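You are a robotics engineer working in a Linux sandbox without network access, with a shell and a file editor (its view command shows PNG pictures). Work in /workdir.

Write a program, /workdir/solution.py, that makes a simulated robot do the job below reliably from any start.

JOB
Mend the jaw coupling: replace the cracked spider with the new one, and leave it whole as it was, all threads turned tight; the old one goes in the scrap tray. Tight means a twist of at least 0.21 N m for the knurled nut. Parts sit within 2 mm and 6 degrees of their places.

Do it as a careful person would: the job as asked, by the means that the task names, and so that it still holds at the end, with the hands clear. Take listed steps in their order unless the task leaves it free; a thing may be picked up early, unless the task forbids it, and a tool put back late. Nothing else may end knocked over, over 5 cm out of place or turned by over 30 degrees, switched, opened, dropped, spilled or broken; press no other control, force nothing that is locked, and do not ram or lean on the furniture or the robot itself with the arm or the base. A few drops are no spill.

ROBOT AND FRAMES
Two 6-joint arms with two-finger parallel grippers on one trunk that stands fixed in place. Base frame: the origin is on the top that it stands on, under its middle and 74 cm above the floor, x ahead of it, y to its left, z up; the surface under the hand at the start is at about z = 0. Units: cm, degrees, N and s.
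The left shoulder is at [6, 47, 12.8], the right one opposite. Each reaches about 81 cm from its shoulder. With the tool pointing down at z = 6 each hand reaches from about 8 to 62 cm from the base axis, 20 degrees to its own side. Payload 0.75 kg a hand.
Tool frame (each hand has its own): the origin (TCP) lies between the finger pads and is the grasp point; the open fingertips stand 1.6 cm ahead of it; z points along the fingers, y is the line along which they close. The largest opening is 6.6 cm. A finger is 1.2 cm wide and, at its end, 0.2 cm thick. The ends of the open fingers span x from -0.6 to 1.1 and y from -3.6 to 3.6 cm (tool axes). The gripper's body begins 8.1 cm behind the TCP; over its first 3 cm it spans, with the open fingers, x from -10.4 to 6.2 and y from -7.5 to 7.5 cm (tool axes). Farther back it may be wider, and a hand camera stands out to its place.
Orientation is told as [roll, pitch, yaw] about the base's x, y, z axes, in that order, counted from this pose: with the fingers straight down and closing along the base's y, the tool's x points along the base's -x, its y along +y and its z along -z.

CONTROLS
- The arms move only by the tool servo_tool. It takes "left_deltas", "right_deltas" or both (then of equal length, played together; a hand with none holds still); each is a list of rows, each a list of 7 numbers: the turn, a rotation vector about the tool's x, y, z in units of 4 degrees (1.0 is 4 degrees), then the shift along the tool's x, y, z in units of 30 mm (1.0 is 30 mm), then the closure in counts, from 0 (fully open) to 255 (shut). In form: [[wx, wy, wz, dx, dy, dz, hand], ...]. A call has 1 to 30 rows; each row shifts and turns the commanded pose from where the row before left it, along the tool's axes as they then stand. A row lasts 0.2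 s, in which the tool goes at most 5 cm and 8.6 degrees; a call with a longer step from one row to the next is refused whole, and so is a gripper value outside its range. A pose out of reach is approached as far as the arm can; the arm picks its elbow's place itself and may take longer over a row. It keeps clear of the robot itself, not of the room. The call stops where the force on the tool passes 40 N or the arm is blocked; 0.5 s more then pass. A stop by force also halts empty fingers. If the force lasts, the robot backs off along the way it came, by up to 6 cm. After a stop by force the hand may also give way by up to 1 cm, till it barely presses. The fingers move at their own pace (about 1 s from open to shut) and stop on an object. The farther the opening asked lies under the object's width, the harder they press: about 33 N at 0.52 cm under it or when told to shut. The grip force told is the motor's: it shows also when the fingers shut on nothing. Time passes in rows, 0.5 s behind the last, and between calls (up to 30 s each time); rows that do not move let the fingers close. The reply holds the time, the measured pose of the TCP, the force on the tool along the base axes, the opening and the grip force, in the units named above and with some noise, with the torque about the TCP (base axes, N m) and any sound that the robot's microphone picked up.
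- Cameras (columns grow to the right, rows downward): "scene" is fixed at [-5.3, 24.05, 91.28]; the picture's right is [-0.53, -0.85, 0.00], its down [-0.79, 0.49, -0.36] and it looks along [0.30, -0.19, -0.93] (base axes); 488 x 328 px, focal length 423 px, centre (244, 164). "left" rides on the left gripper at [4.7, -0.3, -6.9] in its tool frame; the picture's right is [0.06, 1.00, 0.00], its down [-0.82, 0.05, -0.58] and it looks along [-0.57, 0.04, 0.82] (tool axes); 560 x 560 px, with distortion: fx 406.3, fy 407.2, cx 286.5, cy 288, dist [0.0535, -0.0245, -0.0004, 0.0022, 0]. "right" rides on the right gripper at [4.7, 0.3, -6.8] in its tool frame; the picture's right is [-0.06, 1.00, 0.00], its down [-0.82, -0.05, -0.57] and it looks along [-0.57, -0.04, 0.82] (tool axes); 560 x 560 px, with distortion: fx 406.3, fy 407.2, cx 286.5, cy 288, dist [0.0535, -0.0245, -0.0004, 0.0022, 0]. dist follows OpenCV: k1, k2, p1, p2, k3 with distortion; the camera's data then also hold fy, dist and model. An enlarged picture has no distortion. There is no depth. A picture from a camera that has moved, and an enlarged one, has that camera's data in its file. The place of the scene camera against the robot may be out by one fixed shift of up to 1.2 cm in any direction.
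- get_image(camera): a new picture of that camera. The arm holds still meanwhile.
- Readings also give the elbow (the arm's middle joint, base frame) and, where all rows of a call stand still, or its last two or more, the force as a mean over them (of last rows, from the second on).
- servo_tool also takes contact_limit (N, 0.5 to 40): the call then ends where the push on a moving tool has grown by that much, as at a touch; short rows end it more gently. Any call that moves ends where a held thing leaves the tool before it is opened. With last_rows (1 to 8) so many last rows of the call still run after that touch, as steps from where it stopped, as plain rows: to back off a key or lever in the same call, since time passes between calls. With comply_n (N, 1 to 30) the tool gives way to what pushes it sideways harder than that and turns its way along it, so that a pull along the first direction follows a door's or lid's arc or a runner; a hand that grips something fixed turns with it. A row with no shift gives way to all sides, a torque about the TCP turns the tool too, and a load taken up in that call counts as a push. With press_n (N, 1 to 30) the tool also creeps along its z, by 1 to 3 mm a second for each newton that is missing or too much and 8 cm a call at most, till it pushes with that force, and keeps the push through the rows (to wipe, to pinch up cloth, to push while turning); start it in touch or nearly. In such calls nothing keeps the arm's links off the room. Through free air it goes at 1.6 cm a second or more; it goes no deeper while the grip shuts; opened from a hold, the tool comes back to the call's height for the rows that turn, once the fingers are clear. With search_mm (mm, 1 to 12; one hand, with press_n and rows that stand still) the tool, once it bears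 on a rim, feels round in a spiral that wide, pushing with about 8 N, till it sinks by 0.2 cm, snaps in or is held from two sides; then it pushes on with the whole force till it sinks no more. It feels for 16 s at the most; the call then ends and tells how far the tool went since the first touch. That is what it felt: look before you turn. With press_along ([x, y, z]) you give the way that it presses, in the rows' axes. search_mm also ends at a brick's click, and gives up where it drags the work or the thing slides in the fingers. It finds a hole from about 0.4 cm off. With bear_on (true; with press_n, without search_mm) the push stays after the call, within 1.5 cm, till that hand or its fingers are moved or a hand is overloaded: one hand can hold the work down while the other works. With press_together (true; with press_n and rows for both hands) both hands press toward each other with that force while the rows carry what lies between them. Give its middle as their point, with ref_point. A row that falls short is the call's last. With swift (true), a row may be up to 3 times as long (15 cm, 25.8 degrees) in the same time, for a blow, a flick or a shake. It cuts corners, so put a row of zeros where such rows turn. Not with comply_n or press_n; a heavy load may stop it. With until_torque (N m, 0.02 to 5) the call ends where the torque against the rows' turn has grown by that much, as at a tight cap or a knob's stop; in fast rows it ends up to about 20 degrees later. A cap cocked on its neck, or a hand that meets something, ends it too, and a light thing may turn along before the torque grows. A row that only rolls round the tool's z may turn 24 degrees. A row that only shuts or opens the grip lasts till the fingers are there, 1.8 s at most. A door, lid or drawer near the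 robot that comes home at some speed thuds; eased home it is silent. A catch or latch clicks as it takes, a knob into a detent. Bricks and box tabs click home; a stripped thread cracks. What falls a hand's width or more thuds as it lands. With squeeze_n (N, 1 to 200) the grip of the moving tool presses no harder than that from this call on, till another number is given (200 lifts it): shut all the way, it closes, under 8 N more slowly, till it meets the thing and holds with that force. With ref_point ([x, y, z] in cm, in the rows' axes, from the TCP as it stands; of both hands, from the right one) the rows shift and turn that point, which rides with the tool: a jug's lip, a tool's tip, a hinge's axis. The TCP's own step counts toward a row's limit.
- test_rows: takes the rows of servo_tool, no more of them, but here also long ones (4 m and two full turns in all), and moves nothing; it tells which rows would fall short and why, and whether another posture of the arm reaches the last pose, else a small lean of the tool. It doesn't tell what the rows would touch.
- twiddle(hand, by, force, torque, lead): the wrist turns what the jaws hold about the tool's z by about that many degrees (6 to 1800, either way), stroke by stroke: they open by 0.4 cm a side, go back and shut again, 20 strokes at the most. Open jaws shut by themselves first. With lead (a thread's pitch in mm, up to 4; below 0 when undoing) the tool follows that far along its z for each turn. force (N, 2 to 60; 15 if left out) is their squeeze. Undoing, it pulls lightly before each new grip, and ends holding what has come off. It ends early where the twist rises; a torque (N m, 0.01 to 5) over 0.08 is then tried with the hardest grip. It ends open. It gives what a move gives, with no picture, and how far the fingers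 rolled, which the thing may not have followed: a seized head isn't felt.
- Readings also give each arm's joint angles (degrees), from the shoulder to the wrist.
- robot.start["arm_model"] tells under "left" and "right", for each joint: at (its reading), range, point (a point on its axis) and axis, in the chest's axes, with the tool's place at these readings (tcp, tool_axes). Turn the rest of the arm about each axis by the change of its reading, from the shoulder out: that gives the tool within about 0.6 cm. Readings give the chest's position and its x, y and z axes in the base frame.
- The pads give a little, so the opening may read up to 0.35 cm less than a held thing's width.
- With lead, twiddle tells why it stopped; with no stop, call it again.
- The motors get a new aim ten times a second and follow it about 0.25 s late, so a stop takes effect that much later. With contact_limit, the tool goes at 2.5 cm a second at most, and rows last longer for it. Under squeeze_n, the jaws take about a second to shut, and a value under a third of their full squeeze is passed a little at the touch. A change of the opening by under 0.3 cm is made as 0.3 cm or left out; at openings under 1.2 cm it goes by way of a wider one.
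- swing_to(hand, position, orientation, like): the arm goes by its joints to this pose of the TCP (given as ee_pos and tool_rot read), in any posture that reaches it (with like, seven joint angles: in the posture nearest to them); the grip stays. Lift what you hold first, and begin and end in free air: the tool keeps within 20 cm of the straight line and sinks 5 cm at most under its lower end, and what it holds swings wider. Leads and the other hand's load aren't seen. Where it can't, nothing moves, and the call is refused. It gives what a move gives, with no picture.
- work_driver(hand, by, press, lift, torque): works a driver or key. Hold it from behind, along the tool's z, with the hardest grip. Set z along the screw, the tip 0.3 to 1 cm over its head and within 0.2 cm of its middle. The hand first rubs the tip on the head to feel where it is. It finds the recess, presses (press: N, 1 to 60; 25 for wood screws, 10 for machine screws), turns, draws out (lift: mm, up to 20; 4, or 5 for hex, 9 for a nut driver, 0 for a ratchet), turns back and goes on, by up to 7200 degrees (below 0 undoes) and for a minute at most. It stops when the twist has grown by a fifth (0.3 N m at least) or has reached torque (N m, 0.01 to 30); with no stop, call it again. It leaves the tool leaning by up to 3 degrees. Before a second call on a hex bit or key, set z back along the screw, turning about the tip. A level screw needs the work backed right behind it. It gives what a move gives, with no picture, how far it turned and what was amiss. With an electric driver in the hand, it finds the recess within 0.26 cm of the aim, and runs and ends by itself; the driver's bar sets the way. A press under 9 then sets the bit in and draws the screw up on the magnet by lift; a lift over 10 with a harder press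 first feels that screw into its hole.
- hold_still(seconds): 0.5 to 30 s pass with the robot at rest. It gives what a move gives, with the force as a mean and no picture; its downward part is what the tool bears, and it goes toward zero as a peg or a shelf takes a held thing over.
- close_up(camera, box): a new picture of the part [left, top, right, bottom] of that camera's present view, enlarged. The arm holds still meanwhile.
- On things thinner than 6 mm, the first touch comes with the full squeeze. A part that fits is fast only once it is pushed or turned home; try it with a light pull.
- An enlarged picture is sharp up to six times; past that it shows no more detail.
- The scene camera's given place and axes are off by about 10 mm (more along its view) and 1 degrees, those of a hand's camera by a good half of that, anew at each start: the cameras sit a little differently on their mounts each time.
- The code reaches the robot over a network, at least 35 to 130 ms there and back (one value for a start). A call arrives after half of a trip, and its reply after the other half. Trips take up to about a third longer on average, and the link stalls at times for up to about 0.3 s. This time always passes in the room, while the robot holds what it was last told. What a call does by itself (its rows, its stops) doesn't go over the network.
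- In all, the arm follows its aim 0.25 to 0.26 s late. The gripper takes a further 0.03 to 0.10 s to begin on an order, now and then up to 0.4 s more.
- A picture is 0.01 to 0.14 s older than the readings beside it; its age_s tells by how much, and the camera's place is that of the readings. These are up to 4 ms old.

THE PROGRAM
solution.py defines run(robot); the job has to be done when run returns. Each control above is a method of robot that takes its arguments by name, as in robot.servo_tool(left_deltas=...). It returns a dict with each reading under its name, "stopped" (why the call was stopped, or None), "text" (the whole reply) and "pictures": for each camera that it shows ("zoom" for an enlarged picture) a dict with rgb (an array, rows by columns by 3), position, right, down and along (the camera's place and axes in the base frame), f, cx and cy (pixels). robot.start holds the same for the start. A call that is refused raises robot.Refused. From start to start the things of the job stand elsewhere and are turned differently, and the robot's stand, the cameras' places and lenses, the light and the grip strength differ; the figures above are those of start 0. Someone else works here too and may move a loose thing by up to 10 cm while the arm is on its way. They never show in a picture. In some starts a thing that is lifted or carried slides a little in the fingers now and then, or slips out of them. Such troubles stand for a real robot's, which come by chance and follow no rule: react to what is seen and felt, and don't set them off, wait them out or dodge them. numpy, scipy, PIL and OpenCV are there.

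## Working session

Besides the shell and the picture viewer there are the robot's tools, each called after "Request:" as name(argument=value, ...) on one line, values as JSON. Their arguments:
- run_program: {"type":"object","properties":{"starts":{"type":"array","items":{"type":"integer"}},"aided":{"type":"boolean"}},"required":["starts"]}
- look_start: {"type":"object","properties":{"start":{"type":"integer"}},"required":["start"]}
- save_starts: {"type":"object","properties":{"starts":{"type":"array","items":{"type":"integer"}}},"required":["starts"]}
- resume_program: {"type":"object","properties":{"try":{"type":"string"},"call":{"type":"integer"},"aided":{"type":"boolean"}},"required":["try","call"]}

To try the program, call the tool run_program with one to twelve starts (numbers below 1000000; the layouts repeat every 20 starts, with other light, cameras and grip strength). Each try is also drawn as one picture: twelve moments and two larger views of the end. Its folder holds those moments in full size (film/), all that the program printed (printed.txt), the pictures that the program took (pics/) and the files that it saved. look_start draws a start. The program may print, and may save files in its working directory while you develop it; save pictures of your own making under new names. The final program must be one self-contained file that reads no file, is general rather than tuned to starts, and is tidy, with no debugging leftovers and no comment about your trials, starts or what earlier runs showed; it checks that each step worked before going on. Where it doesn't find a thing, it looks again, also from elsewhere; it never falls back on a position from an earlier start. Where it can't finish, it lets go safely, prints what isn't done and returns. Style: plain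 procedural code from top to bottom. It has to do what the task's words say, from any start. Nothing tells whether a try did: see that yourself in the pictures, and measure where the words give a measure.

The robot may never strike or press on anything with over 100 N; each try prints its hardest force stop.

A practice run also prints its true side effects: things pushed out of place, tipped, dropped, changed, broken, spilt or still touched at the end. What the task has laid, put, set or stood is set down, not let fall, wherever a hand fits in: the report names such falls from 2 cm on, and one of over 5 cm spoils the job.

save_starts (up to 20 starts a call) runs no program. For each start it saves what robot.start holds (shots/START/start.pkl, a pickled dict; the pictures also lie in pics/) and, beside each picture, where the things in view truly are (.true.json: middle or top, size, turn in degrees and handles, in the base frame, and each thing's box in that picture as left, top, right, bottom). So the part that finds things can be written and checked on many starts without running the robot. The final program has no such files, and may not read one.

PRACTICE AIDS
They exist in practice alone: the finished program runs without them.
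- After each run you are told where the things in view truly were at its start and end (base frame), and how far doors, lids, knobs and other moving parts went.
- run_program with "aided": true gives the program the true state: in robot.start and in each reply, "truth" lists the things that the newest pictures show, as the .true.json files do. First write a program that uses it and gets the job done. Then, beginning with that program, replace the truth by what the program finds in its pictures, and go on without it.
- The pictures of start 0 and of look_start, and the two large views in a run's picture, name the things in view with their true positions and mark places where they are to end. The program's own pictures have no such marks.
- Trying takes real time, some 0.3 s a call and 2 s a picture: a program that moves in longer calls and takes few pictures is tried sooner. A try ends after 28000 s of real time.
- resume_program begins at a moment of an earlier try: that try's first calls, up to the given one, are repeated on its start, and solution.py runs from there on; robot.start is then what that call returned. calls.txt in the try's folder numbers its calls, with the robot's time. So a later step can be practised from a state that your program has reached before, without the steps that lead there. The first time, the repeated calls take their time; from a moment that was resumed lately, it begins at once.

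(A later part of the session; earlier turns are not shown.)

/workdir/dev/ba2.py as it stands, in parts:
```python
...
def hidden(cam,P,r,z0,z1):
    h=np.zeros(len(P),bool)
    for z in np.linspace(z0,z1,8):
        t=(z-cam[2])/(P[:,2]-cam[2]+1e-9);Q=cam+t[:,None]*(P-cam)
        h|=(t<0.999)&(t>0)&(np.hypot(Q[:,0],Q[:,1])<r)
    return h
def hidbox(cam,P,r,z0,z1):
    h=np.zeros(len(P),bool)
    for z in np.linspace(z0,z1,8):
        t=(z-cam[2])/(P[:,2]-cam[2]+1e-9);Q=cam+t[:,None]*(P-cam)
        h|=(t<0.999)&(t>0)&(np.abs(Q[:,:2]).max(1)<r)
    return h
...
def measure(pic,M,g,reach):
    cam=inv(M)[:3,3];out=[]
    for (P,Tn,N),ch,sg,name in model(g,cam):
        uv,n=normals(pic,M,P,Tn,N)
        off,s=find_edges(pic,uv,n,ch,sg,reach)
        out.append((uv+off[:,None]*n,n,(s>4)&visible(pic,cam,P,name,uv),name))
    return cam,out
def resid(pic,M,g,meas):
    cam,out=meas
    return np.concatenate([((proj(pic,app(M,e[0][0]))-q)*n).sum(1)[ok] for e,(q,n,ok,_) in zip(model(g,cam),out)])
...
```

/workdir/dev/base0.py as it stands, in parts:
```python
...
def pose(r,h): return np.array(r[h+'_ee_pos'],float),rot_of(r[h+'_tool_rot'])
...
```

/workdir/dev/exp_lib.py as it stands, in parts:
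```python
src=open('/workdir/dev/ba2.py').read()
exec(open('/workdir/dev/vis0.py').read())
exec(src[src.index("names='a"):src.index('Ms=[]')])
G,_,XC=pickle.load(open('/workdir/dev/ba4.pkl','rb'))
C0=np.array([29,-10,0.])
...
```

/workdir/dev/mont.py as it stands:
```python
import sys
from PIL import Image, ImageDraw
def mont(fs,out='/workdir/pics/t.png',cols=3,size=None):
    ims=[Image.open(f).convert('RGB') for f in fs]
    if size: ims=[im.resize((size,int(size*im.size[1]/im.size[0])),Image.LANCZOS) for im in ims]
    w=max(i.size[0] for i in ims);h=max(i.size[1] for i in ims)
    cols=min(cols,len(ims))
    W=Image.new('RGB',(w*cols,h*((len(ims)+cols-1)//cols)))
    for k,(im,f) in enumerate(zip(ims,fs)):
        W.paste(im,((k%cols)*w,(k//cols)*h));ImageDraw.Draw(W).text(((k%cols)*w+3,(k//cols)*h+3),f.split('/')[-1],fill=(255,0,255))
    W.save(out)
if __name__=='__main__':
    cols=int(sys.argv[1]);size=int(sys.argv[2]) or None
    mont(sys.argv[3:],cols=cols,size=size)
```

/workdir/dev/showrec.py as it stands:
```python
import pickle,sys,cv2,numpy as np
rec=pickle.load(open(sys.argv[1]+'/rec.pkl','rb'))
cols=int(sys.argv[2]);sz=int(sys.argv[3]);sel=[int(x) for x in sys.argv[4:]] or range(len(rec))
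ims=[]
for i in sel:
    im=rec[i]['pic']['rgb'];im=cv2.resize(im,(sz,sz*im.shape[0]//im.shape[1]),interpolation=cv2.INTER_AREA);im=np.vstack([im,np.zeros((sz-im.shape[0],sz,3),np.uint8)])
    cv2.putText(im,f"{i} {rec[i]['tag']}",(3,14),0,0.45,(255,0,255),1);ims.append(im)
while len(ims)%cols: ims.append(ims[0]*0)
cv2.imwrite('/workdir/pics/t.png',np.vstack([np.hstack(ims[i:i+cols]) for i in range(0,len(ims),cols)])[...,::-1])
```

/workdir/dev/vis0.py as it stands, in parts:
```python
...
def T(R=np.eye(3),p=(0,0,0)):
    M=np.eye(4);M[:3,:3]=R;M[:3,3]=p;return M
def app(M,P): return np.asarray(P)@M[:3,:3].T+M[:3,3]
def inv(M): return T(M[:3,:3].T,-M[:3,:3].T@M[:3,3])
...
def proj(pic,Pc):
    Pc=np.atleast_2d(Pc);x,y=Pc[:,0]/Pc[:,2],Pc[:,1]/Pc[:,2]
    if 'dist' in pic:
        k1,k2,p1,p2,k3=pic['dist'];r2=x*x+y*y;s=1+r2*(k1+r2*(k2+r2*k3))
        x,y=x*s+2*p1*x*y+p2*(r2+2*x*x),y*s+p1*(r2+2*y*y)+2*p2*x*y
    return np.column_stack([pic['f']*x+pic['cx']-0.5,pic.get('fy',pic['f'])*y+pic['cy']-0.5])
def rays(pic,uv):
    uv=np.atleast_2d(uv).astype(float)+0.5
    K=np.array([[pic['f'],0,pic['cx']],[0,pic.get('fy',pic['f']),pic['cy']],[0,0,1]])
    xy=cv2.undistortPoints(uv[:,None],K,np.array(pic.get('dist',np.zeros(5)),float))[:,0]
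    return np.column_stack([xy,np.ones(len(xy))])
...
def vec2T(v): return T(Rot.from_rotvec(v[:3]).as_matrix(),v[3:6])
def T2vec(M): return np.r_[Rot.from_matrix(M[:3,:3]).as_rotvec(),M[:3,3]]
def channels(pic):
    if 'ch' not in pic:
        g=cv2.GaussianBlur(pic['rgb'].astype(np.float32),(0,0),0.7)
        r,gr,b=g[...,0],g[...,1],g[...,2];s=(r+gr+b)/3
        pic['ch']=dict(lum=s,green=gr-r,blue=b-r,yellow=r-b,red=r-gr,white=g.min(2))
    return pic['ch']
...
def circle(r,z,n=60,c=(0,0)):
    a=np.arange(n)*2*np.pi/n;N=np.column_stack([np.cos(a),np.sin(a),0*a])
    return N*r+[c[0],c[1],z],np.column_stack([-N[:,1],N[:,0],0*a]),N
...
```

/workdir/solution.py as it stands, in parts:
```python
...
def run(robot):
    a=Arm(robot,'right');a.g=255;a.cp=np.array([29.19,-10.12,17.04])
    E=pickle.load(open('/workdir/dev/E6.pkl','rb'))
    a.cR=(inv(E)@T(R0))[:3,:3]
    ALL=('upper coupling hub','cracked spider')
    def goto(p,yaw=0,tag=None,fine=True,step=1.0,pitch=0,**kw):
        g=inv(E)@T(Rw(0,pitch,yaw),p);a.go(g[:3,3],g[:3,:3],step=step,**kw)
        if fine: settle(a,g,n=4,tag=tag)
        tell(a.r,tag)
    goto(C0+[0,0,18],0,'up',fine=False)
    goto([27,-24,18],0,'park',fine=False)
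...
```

View /workdir/pics/t2.png

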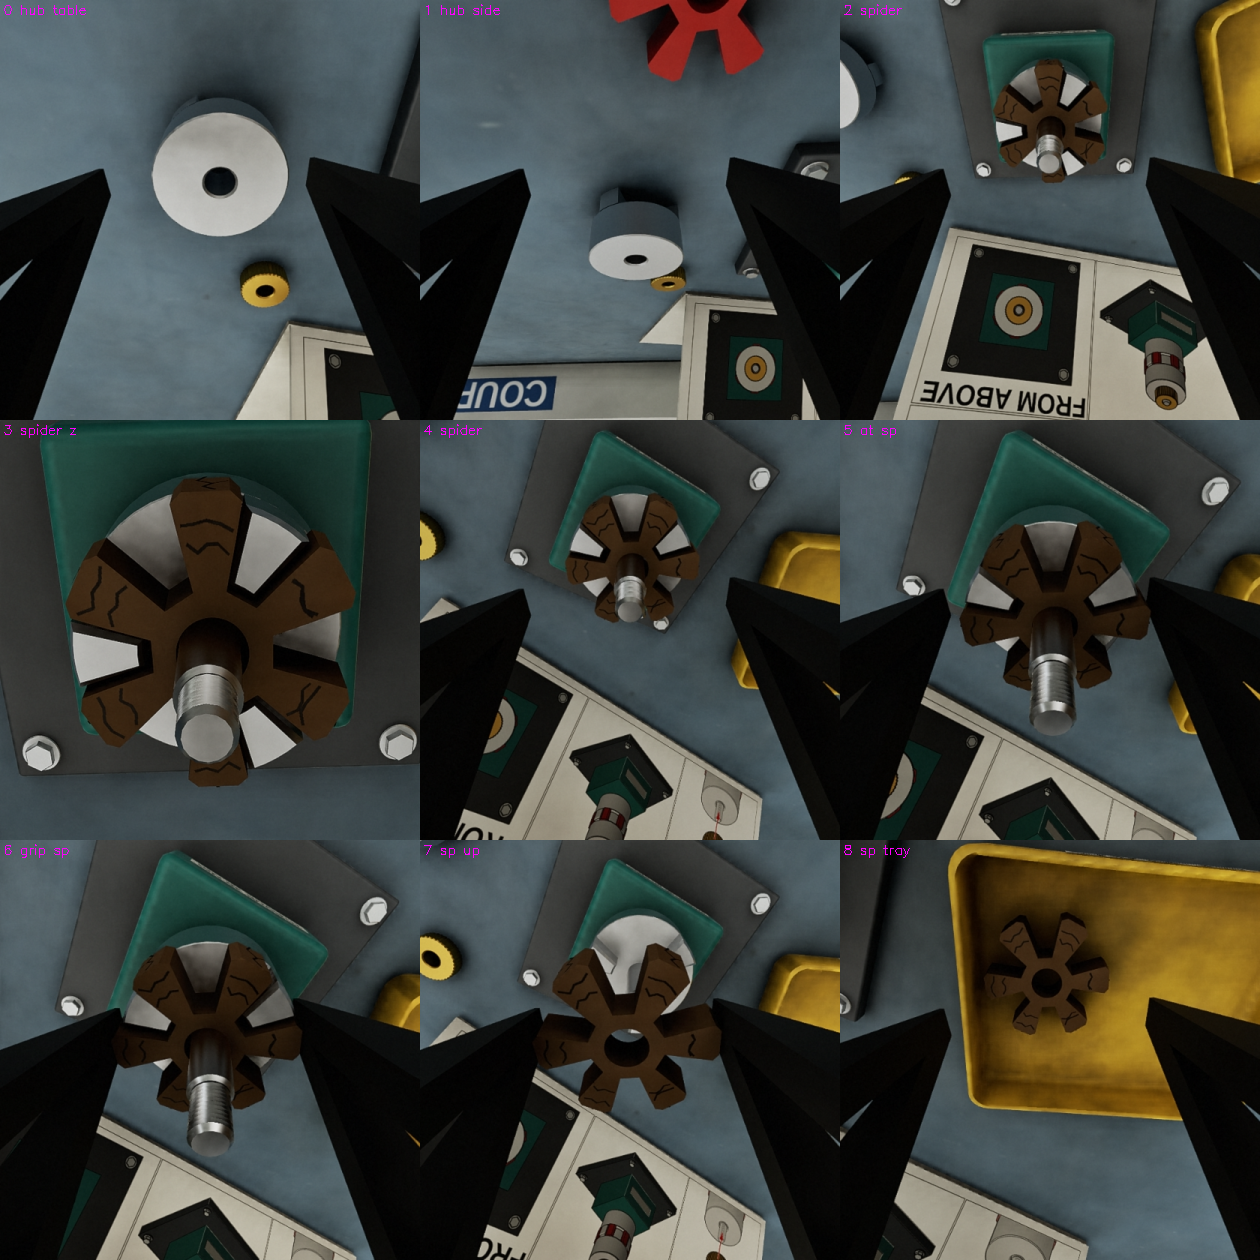

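View /workdir/pics/t.png

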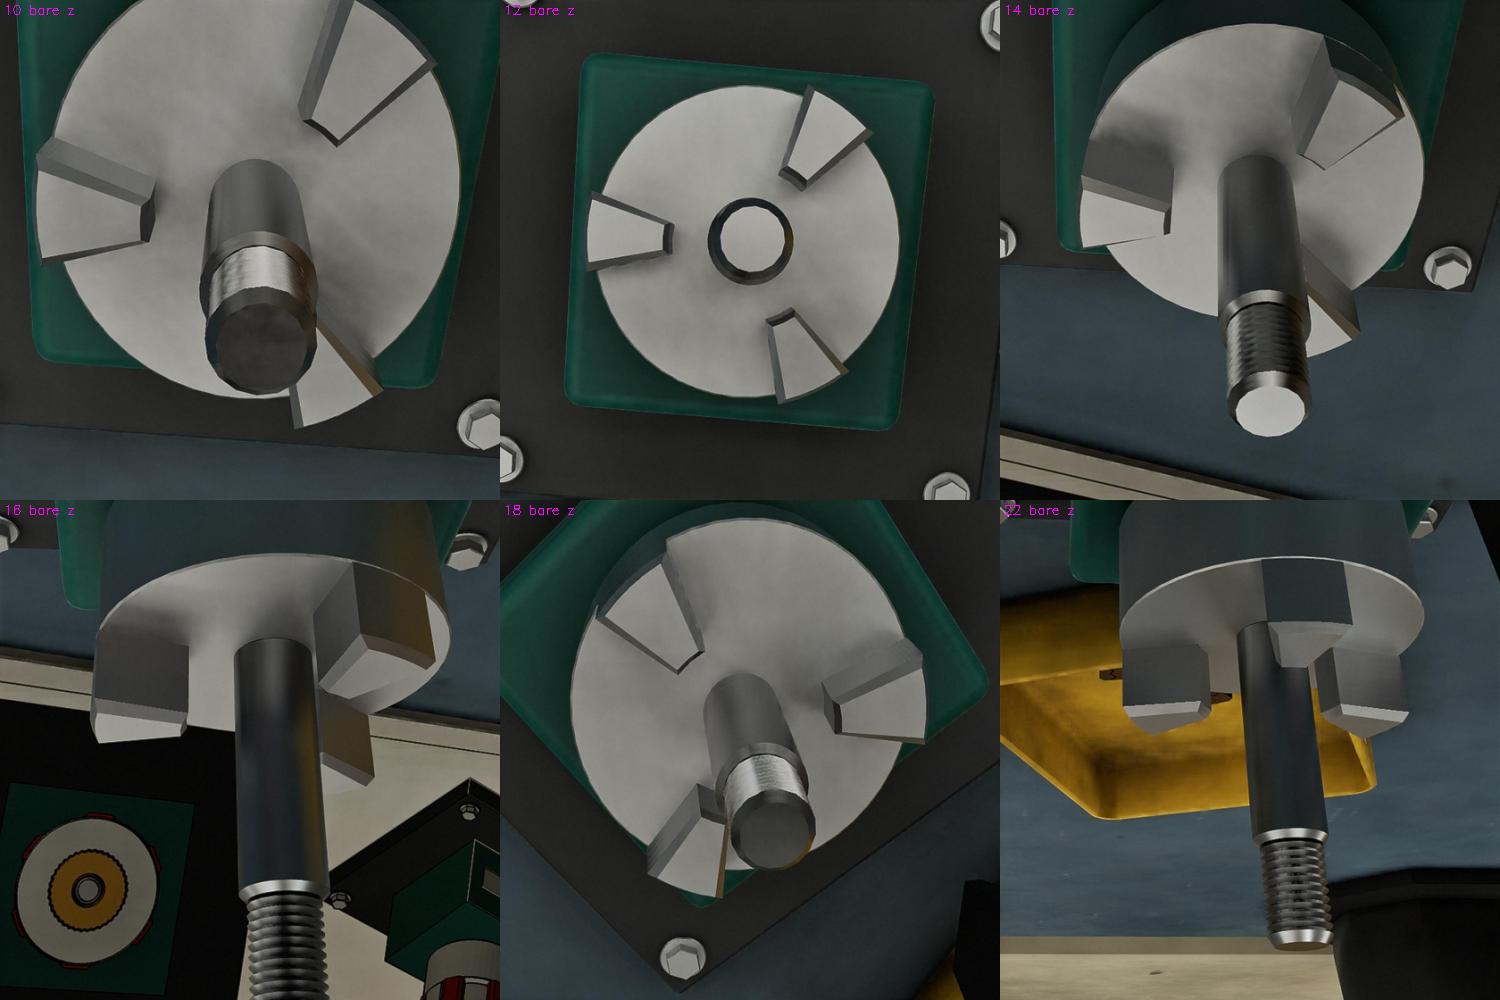

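```bash
cd /workdir
cat > dev/ba5.py <<'EOF'
src=open('/workdir/dev/ba2.py').read()
exec(src[:src.index('Ms=[]')])
g,Ms,XC=pickle.load(open('/workdir/dev/ba4.pkl','rb'))
E6=pickle.load(open('/workdir/dev/E6.pkl','rb'))
rec2=[r for r in pickle.load(open('/workdir/runs/010_start6/rec.pkl','rb')) if r['tag']=='bare']
rec2z=[r for r in pickle.load(open('/workdir/runs/010_start6/rec.pkl','rb')) if r['tag']=='bare z']
model0=model
def model(g,cam):
    E=model0(g,cam)[:-2]
    E.append((circle(g[4],7.4,90),'white',1,'low'))
    P,Tn,N=circle(0.32,12.3,12)
    return E
vis0=visible
def visible(pic,cam,P,name,uv):
    v=np.ones(len(P),bool)
    if name in('plate','bolt','block'): v&=~hidden(cam,P,2.9,5,8.7)&~hidden(cam,P,.7,7,12.3)
    if name in('plate','bolt'): v&=~hidbox(cam,P,3.7,1.2,4.3)
    if name=='low':
        v&=~hidden(cam,P,.7,7.5,12.3)
        for a in (-90,30,150):
            for rr in (1.5,2.2):
                o=np.array([np.cos(np.radians(a)),np.sin(np.radians(a)),0])*rr
                v&=~hidden(cam-o,P-o,0.85,7.41,8.7)
    dark=cv2.dilate(cv2.morphologyEx((channels(pic)['lum']<24).astype(np.uint8),cv2.MORPH_OPEN,np.ones((9,9))),np.ones((13,13)))
    v&=map_coordinates(dark,[uv[:,1],uv[:,0]],order=0,mode='nearest')==0
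    return v
out=[]
for r,rz in zip(rec2,rec2z):
    pic=r['pic'];p,R=pose(r['r'],'right');M=M0=inv(T(p=-c)@E6@T(R,p)@XC)
    for reach in (12,6,3,3):
        me=measure(pic,M,g,reach)
        s=least_squares(lambda v:resid(pic,M@vec2T(v),g,me),np.zeros(6),loss='soft_l1',f_scale=reach/6,max_nfev=8);M=M@vec2T(s.x)
    d=T2vec(inv(M)@M0);print(np.degrees(d[:3]).round(2),(inv(M)[:3,3]-inv(M0)[:3,3]).round(2),np.median(np.abs(s.fun)),len(s.fun))
    out.append((rz['pic'],M))
pickle.dump(out,open('/workdir/dev/bare.pkl','wb'))
def rect(pic,M,z,half=3.2,n=640):
    t=(np.arange(n)+.5)/n*2*half-half;Y,Xx=np.meshgrid(t,t)
    uv=proj(pic,app(M,np.column_stack([Xx.ravel(),Y.ravel(),np.full(n*n,z)]))).astype(np.float32)
    return cv2.remap(pic['rgb'],uv[:,0].reshape(n,n),uv[:,1].reshape(n,n),cv2.INTER_LINEAR)
# triangulate by hand-picked pixels (500 px montage coordinates)
def tri(obs):
    A=np.zeros((3,3));b=np.zeros(3)
    for k,(u,v) in obs:
        pic,M=out[k];C=inv(M);d=(rays(pic,np.array([u,v])*560/500)@C[:3,:3].T)[0];d/=np.linalg.norm(d)
        Q=np.eye(3)-np.outer(d,d);A+=Q;b+=Q@C[:3,3]
    return np.linalg.solve(A,b).round(3)
print('stud top',tri([(0,(262,346)),(1,(252,236)),(2,(269,411)),(4,(273,336))]))
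print('jaw top inner corner a',tri([(0,(141,205)),(1,(163,224)),(2,(164,211))]))
print('jaw top outer corner b',tri([(0,(44,265)),(1,(91,270)),(2,(83,247)),(3,(99,243))]))
def onaxis(k,u,v):
    pic,M=out[k];C=inv(M);d=(rays(pic,np.array([u,v])*560/500)@C[:3,:3].T)[0];t=-(C[:2,3]@d[:2])/(d[:2]@d[:2]);return (C[:3,3]+t*d).round(2)
print('shaft edge',onaxis(3,238,390),onaxis(3,329,388),'thread',onaxis(5,265,420),onaxis(5,329,418),'shaft',onaxis(5,252,338),onaxis(5,326,336))
cv2.imwrite('/workdir/pics/t.png',np.hstack([rect(*out[1],8.7),rect(*out[1],7.4)])[...,::-1])
EOF
python3 dev/ba5.py
```

```text
[ 0.01 -0.11  0.  ] [ 0.03 -0.04 -0.01] 0.2958703086194021 149
[ 0.07 -0.35  0.01] [-0.01  0.05  0.07] 0.2212488669608903 253
[-0.09  0.22 -0.15] [ 0.04 -0.05  0.02] 0.2539495600707772 179
[-0.49  0.81 -0.22] [ 0.01 -0.24 -0.04] 0.24763421144981954 155
[-0.03 -0.03  0.09] [-0.01  0.05  0.03] 0.2585920859976655 166
[-0.18 -0.26 -0.1 ] [0.02 0.09 0.22] 0.20863944928153155 131
[-0.54 -1.03 -0.78] [ 0.22 -0.15  0.62] 0.4006910512996694 125
stud top [-6.0000e-03 -1.0000e-03  1.2595e+01]
jaw top inner corner a [-0.197 -1.393  8.675]
jaw top outer corner b [ 0.618 -2.564  8.607]
shaft edge [ 0.06 -0.58 10.93] [-0.12  0.6  10.95] thread [ 0.3   0.08 12.77] [-0.48 -0.16 12.89] shaft [ 0.32  0.08 11.31] [-0.66 -0.24 11.51]
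```

View /workdir/pics/t.png

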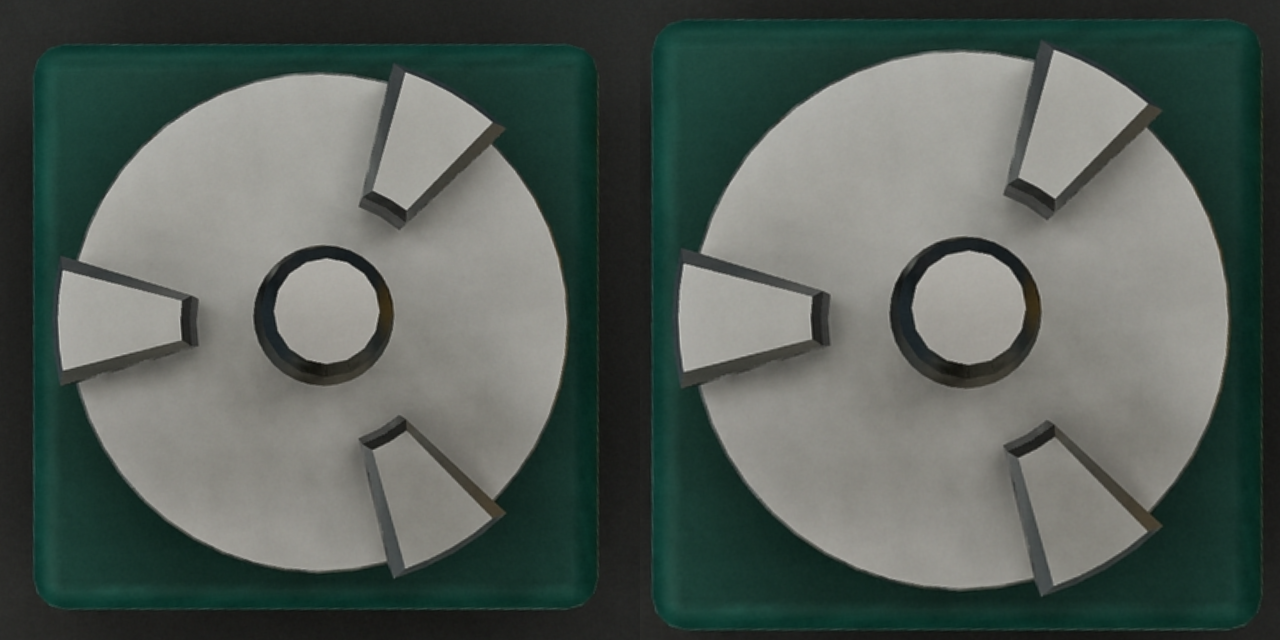

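```bash
cd /workdir; ls; ls dev runs; cat dev/base0.py; cat dev/vis0.py
```

```text
dev
pics
runs
shots
solution.py
start0
dev:
E6.pkl
ba1.py
ba2.pkl
ba2.py
ba3.pkl
ba3.py
ba4.pkl
ba4.py
ba5.py
bare.pkl
base0.py
exp_lib.py
fing1.py
mont.py
showrec.py
vis0.py

runs:
002_start1
003_start8
004_start0
005_start6
006_start6
007_start6
008_start6
009_start6
010_start6
import numpy as np, pickle, os
from scipy.spatial.transform import Rotation as Rot
R0=np.diag([-1.,1,-1])
def rot_of(rpy): return Rot.from_euler('xyz',rpy,degrees=True).as_matrix()@R0
def rpy_of(R): return Rot.from_matrix(R@R0.T).as_euler('xyz',degrees=True)
def pose(r,h): return np.array(r[h+'_ee_pos'],float),rot_of(r[h+'_tool_rot'])
def rows_between(p,R,p1,R1,g,step=2.0,turn=6.0,nmin=1):
    rv=Rot.from_matrix(R.T@R1).as_rotvec()
    n=int(max(nmin,np.ceil(np.linalg.norm(p1-p)/step),np.ceil(np.degrees(np.linalg.norm(rv))/turn)))
    rows=[];Rc=R.copy();dR=Rot.from_rotvec(rv/n).as_matrix()
    for i in range(n):
        d=Rc.T@(p1-p)/n
        rows.append([*(np.degrees(rv)/n/4),*(d/3),g]);Rc=Rc@dR
    return [[float(x) for x in r] for r in rows]
def show(r,h,tag=''):
    print(tag,r['time'],r[h+'_ee_pos'],r[h+'_tool_rot'],'F',r[h+'_ft_force'],'T',r[h+'_torque'],'op',r[h+'_opening'],r[h+'_finger_force'],r['stopped'],list(r.get('pictures',{})))
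class Arm:
    def __init__(s,robot,h):
        s.robot=robot;s.h=h;s.r=robot.start;s.cp,s.cR=pose(s.r,h);s.g=0
    def go(s,p1=None,R1=None,g=None,tag=None,extra=0,step=2.0,turn=6.0,**kw):
        p1=s.cp if p1 is None else np.array(p1,float);R1=s.cR if R1 is None else R1
        if g is not None: s.g=g
        rows=rows_between(s.cp,s.cR,p1,R1,s.g,step=step,turn=turn)+[[0,0,0,0,0,0,s.g]]*extra
        for i in range(0,len(rows),30):
            r=s.robot.servo_tool(**{s.h+'_deltas':rows[i:i+30]},**kw)
        s.cp,s.cR=p1,R1;s.r=r;h=s.h
        p,R=pose(r,h)
        if tag: print(tag,r['time'],'cmd',np.round(s.cp,2),'err',np.round(p-s.cp,2),np.round(np.degrees(Rot.from_matrix(R@s.cR.T).as_rotvec()),1),'F',r[h+'_ft_force'],'op',r[h+'_opening'],r['stopped'],extra_text(r))
        return r
def extra_text(r):
    return [l for l in r['text'].split('\n') if not l.startswith(('left_','right_','time','chest','left joints','right joints'))]
REC=[]
def snap(robot,arm,box=None,tag=''):
    r=robot.get_image(camera=arm.h) if box is None else robot.close_up(camera=arm.h,box=box)
    pic=list(r['pictures'].values())[0]
    REC.append(dict(tag=tag,h=arm.h,pic=pic,r={k:v for k,v in arm.r.items() if k not in('pictures','text','truth','arm_model')},truth=r.get('truth')))
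    return pic
def save(): pickle.dump(REC,open('rec.pkl','wb'))
def Rw(r=0,p=0,y=0): return rot_of([r,p,y])
import numpy as np, cv2, pickle
from scipy.spatial.transform import Rotation as Rot
from scipy.ndimage import map_coordinates
from scipy.optimize import least_squares
exec(open('/workdir/dev/base0.py').read())
def T(R=np.eye(3),p=(0,0,0)):
    M=np.eye(4);M[:3,:3]=R;M[:3,3]=p;return M
def app(M,P): return np.asarray(P)@M[:3,:3].T+M[:3,3]
def inv(M): return T(M[:3,:3].T,-M[:3,:3].T@M[:3,3])
def cam_T(pic):
    R=np.column_stack([pic['right'],pic['down'],pic['along']]);u,_,vt=np.linalg.svd(R)
    return T(u@vt,pic['position'])
def proj(pic,Pc):
    Pc=np.atleast_2d(Pc);x,y=Pc[:,0]/Pc[:,2],Pc[:,1]/Pc[:,2]
    if 'dist' in pic:
        k1,k2,p1,p2,k3=pic['dist'];r2=x*x+y*y;s=1+r2*(k1+r2*(k2+r2*k3))
        x,y=x*s+2*p1*x*y+p2*(r2+2*x*x),y*s+p1*(r2+2*y*y)+2*p2*x*y
    return np.column_stack([pic['f']*x+pic['cx']-0.5,pic.get('fy',pic['f'])*y+pic['cy']-0.5])
def rays(pic,uv):
    uv=np.atleast_2d(uv).astype(float)+0.5
    K=np.array([[pic['f'],0,pic['cx']],[0,pic.get('fy',pic['f']),pic['cy']],[0,0,1]])
    xy=cv2.undistortPoints(uv[:,None],K,np.array(pic.get('dist',np.zeros(5)),float))[:,0]
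    return np.column_stack([xy,np.ones(len(xy))])
def to_plane(pic,C,uv,z):
    d=rays(pic,uv)@C[:3,:3].T;return C[:3,3]+d*((z-C[2,3])/d[:,2])[:,None]
def vec2T(v): return T(Rot.from_rotvec(v[:3]).as_matrix(),v[3:6])
def T2vec(M): return np.r_[Rot.from_matrix(M[:3,:3]).as_rotvec(),M[:3,3]]
def channels(pic):
    if 'ch' not in pic:
        g=cv2.GaussianBlur(pic['rgb'].astype(np.float32),(0,0),0.7)
        r,gr,b=g[...,0],g[...,1],g[...,2];s=(r+gr+b)/3
        pic['ch']=dict(lum=s,green=gr-r,blue=b-r,yellow=r-b,red=r-gr,white=g.min(2))
    return pic['ch']
def find_edges(pic,uv,nrm,chan,sign,reach):
    t=np.arange(-reach-1,reach+1.01,0.5)
    P=uv[:,None,:]+t[None,:,None]*nrm[:,None,:]
    v=map_coordinates(channels(pic)[chan],[P[...,1],P[...,0]],order=1,mode='nearest')
    d=(v[:,:-4]-v[:,4:]);t=t[2:-2]
    d=np.abs(d) if sign==0 else d*sign
    k=np.clip(d.argmax(1),1,len(t)-2);i=np.arange(len(uv))
    a,b,c=d[i,k-1],d[i,k],d[i,k+1]
    off=t[k]+0.5*np.clip(0.5*(a-c)/np.minimum(a-2*b+c,-1e-6),-1,1)
    H,W=pic['rgb'].shape[:2]
    ok=(uv[:,0]>3)&(uv[:,0]<W-4)&(uv[:,1]>3)&(uv[:,1]<H-4)&(b>=a)&(b>=c)
    return off,b*ok
def circle(r,z,n=60,c=(0,0)):
    a=np.arange(n)*2*np.pi/n;N=np.column_stack([np.cos(a),np.sin(a),0*a])
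    return N*r+[c[0],c[1],z],np.column_stack([-N[:,1],N[:,0],0*a]),N
def segment(p,q,out,n=20):
    p,q=np.array(p,float),np.array(q,float);t=(np.arange(n)+.5)/n
    return p+t[:,None]*(q-p),np.tile((q-p)/np.linalg.norm(q-p),(n,1)),np.tile(np.array(out,float),(n,1))
def normals(pic,M,P,Tn,N):
    uv=proj(pic,app(M,P));d=proj(pic,app(M,P+0.01*Tn))-uv;o=proj(pic,app(M,P+0.01*N))-uv
    n=np.column_stack([d[:,1],-d[:,0]]);n/=np.linalg.norm(n,axis=1)[:,None]+1e-12
    return uv,n*np.where((n*o).sum(1)<0,-1,1)[:,None]
ARM=pickle.load(open('/workdir/shots/0/start.pkl','rb'))['arm_model']
def chain(m,q):
    M=np.eye(4);out=[]
    for i in (0,1,3,4,5,6):
        ax=np.array(m['axis'][i]);ax/=np.linalg.norm(ax);pt=np.array(m['point'][i])
        out.append((M[:3,:3]@ax,app(M,pt)+[0,0,12.8]))
        R=Rot.from_rotvec(ax*np.radians(q[i]-m['at'][i])).as_matrix();M=M@T(R,pt-R@pt)
    return out,T(p=[0,0,12.8])@M@T(np.array(m['tool_axes']).T,m['tcp'])
def offs(ch,dq):
    M=np.eye(4)
    for (ax,pt),d in zip(ch,dq):
        R=Rot.from_rotvec(ax*d).as_matrix();M=M@T(R,pt-R@pt)
    return M
```

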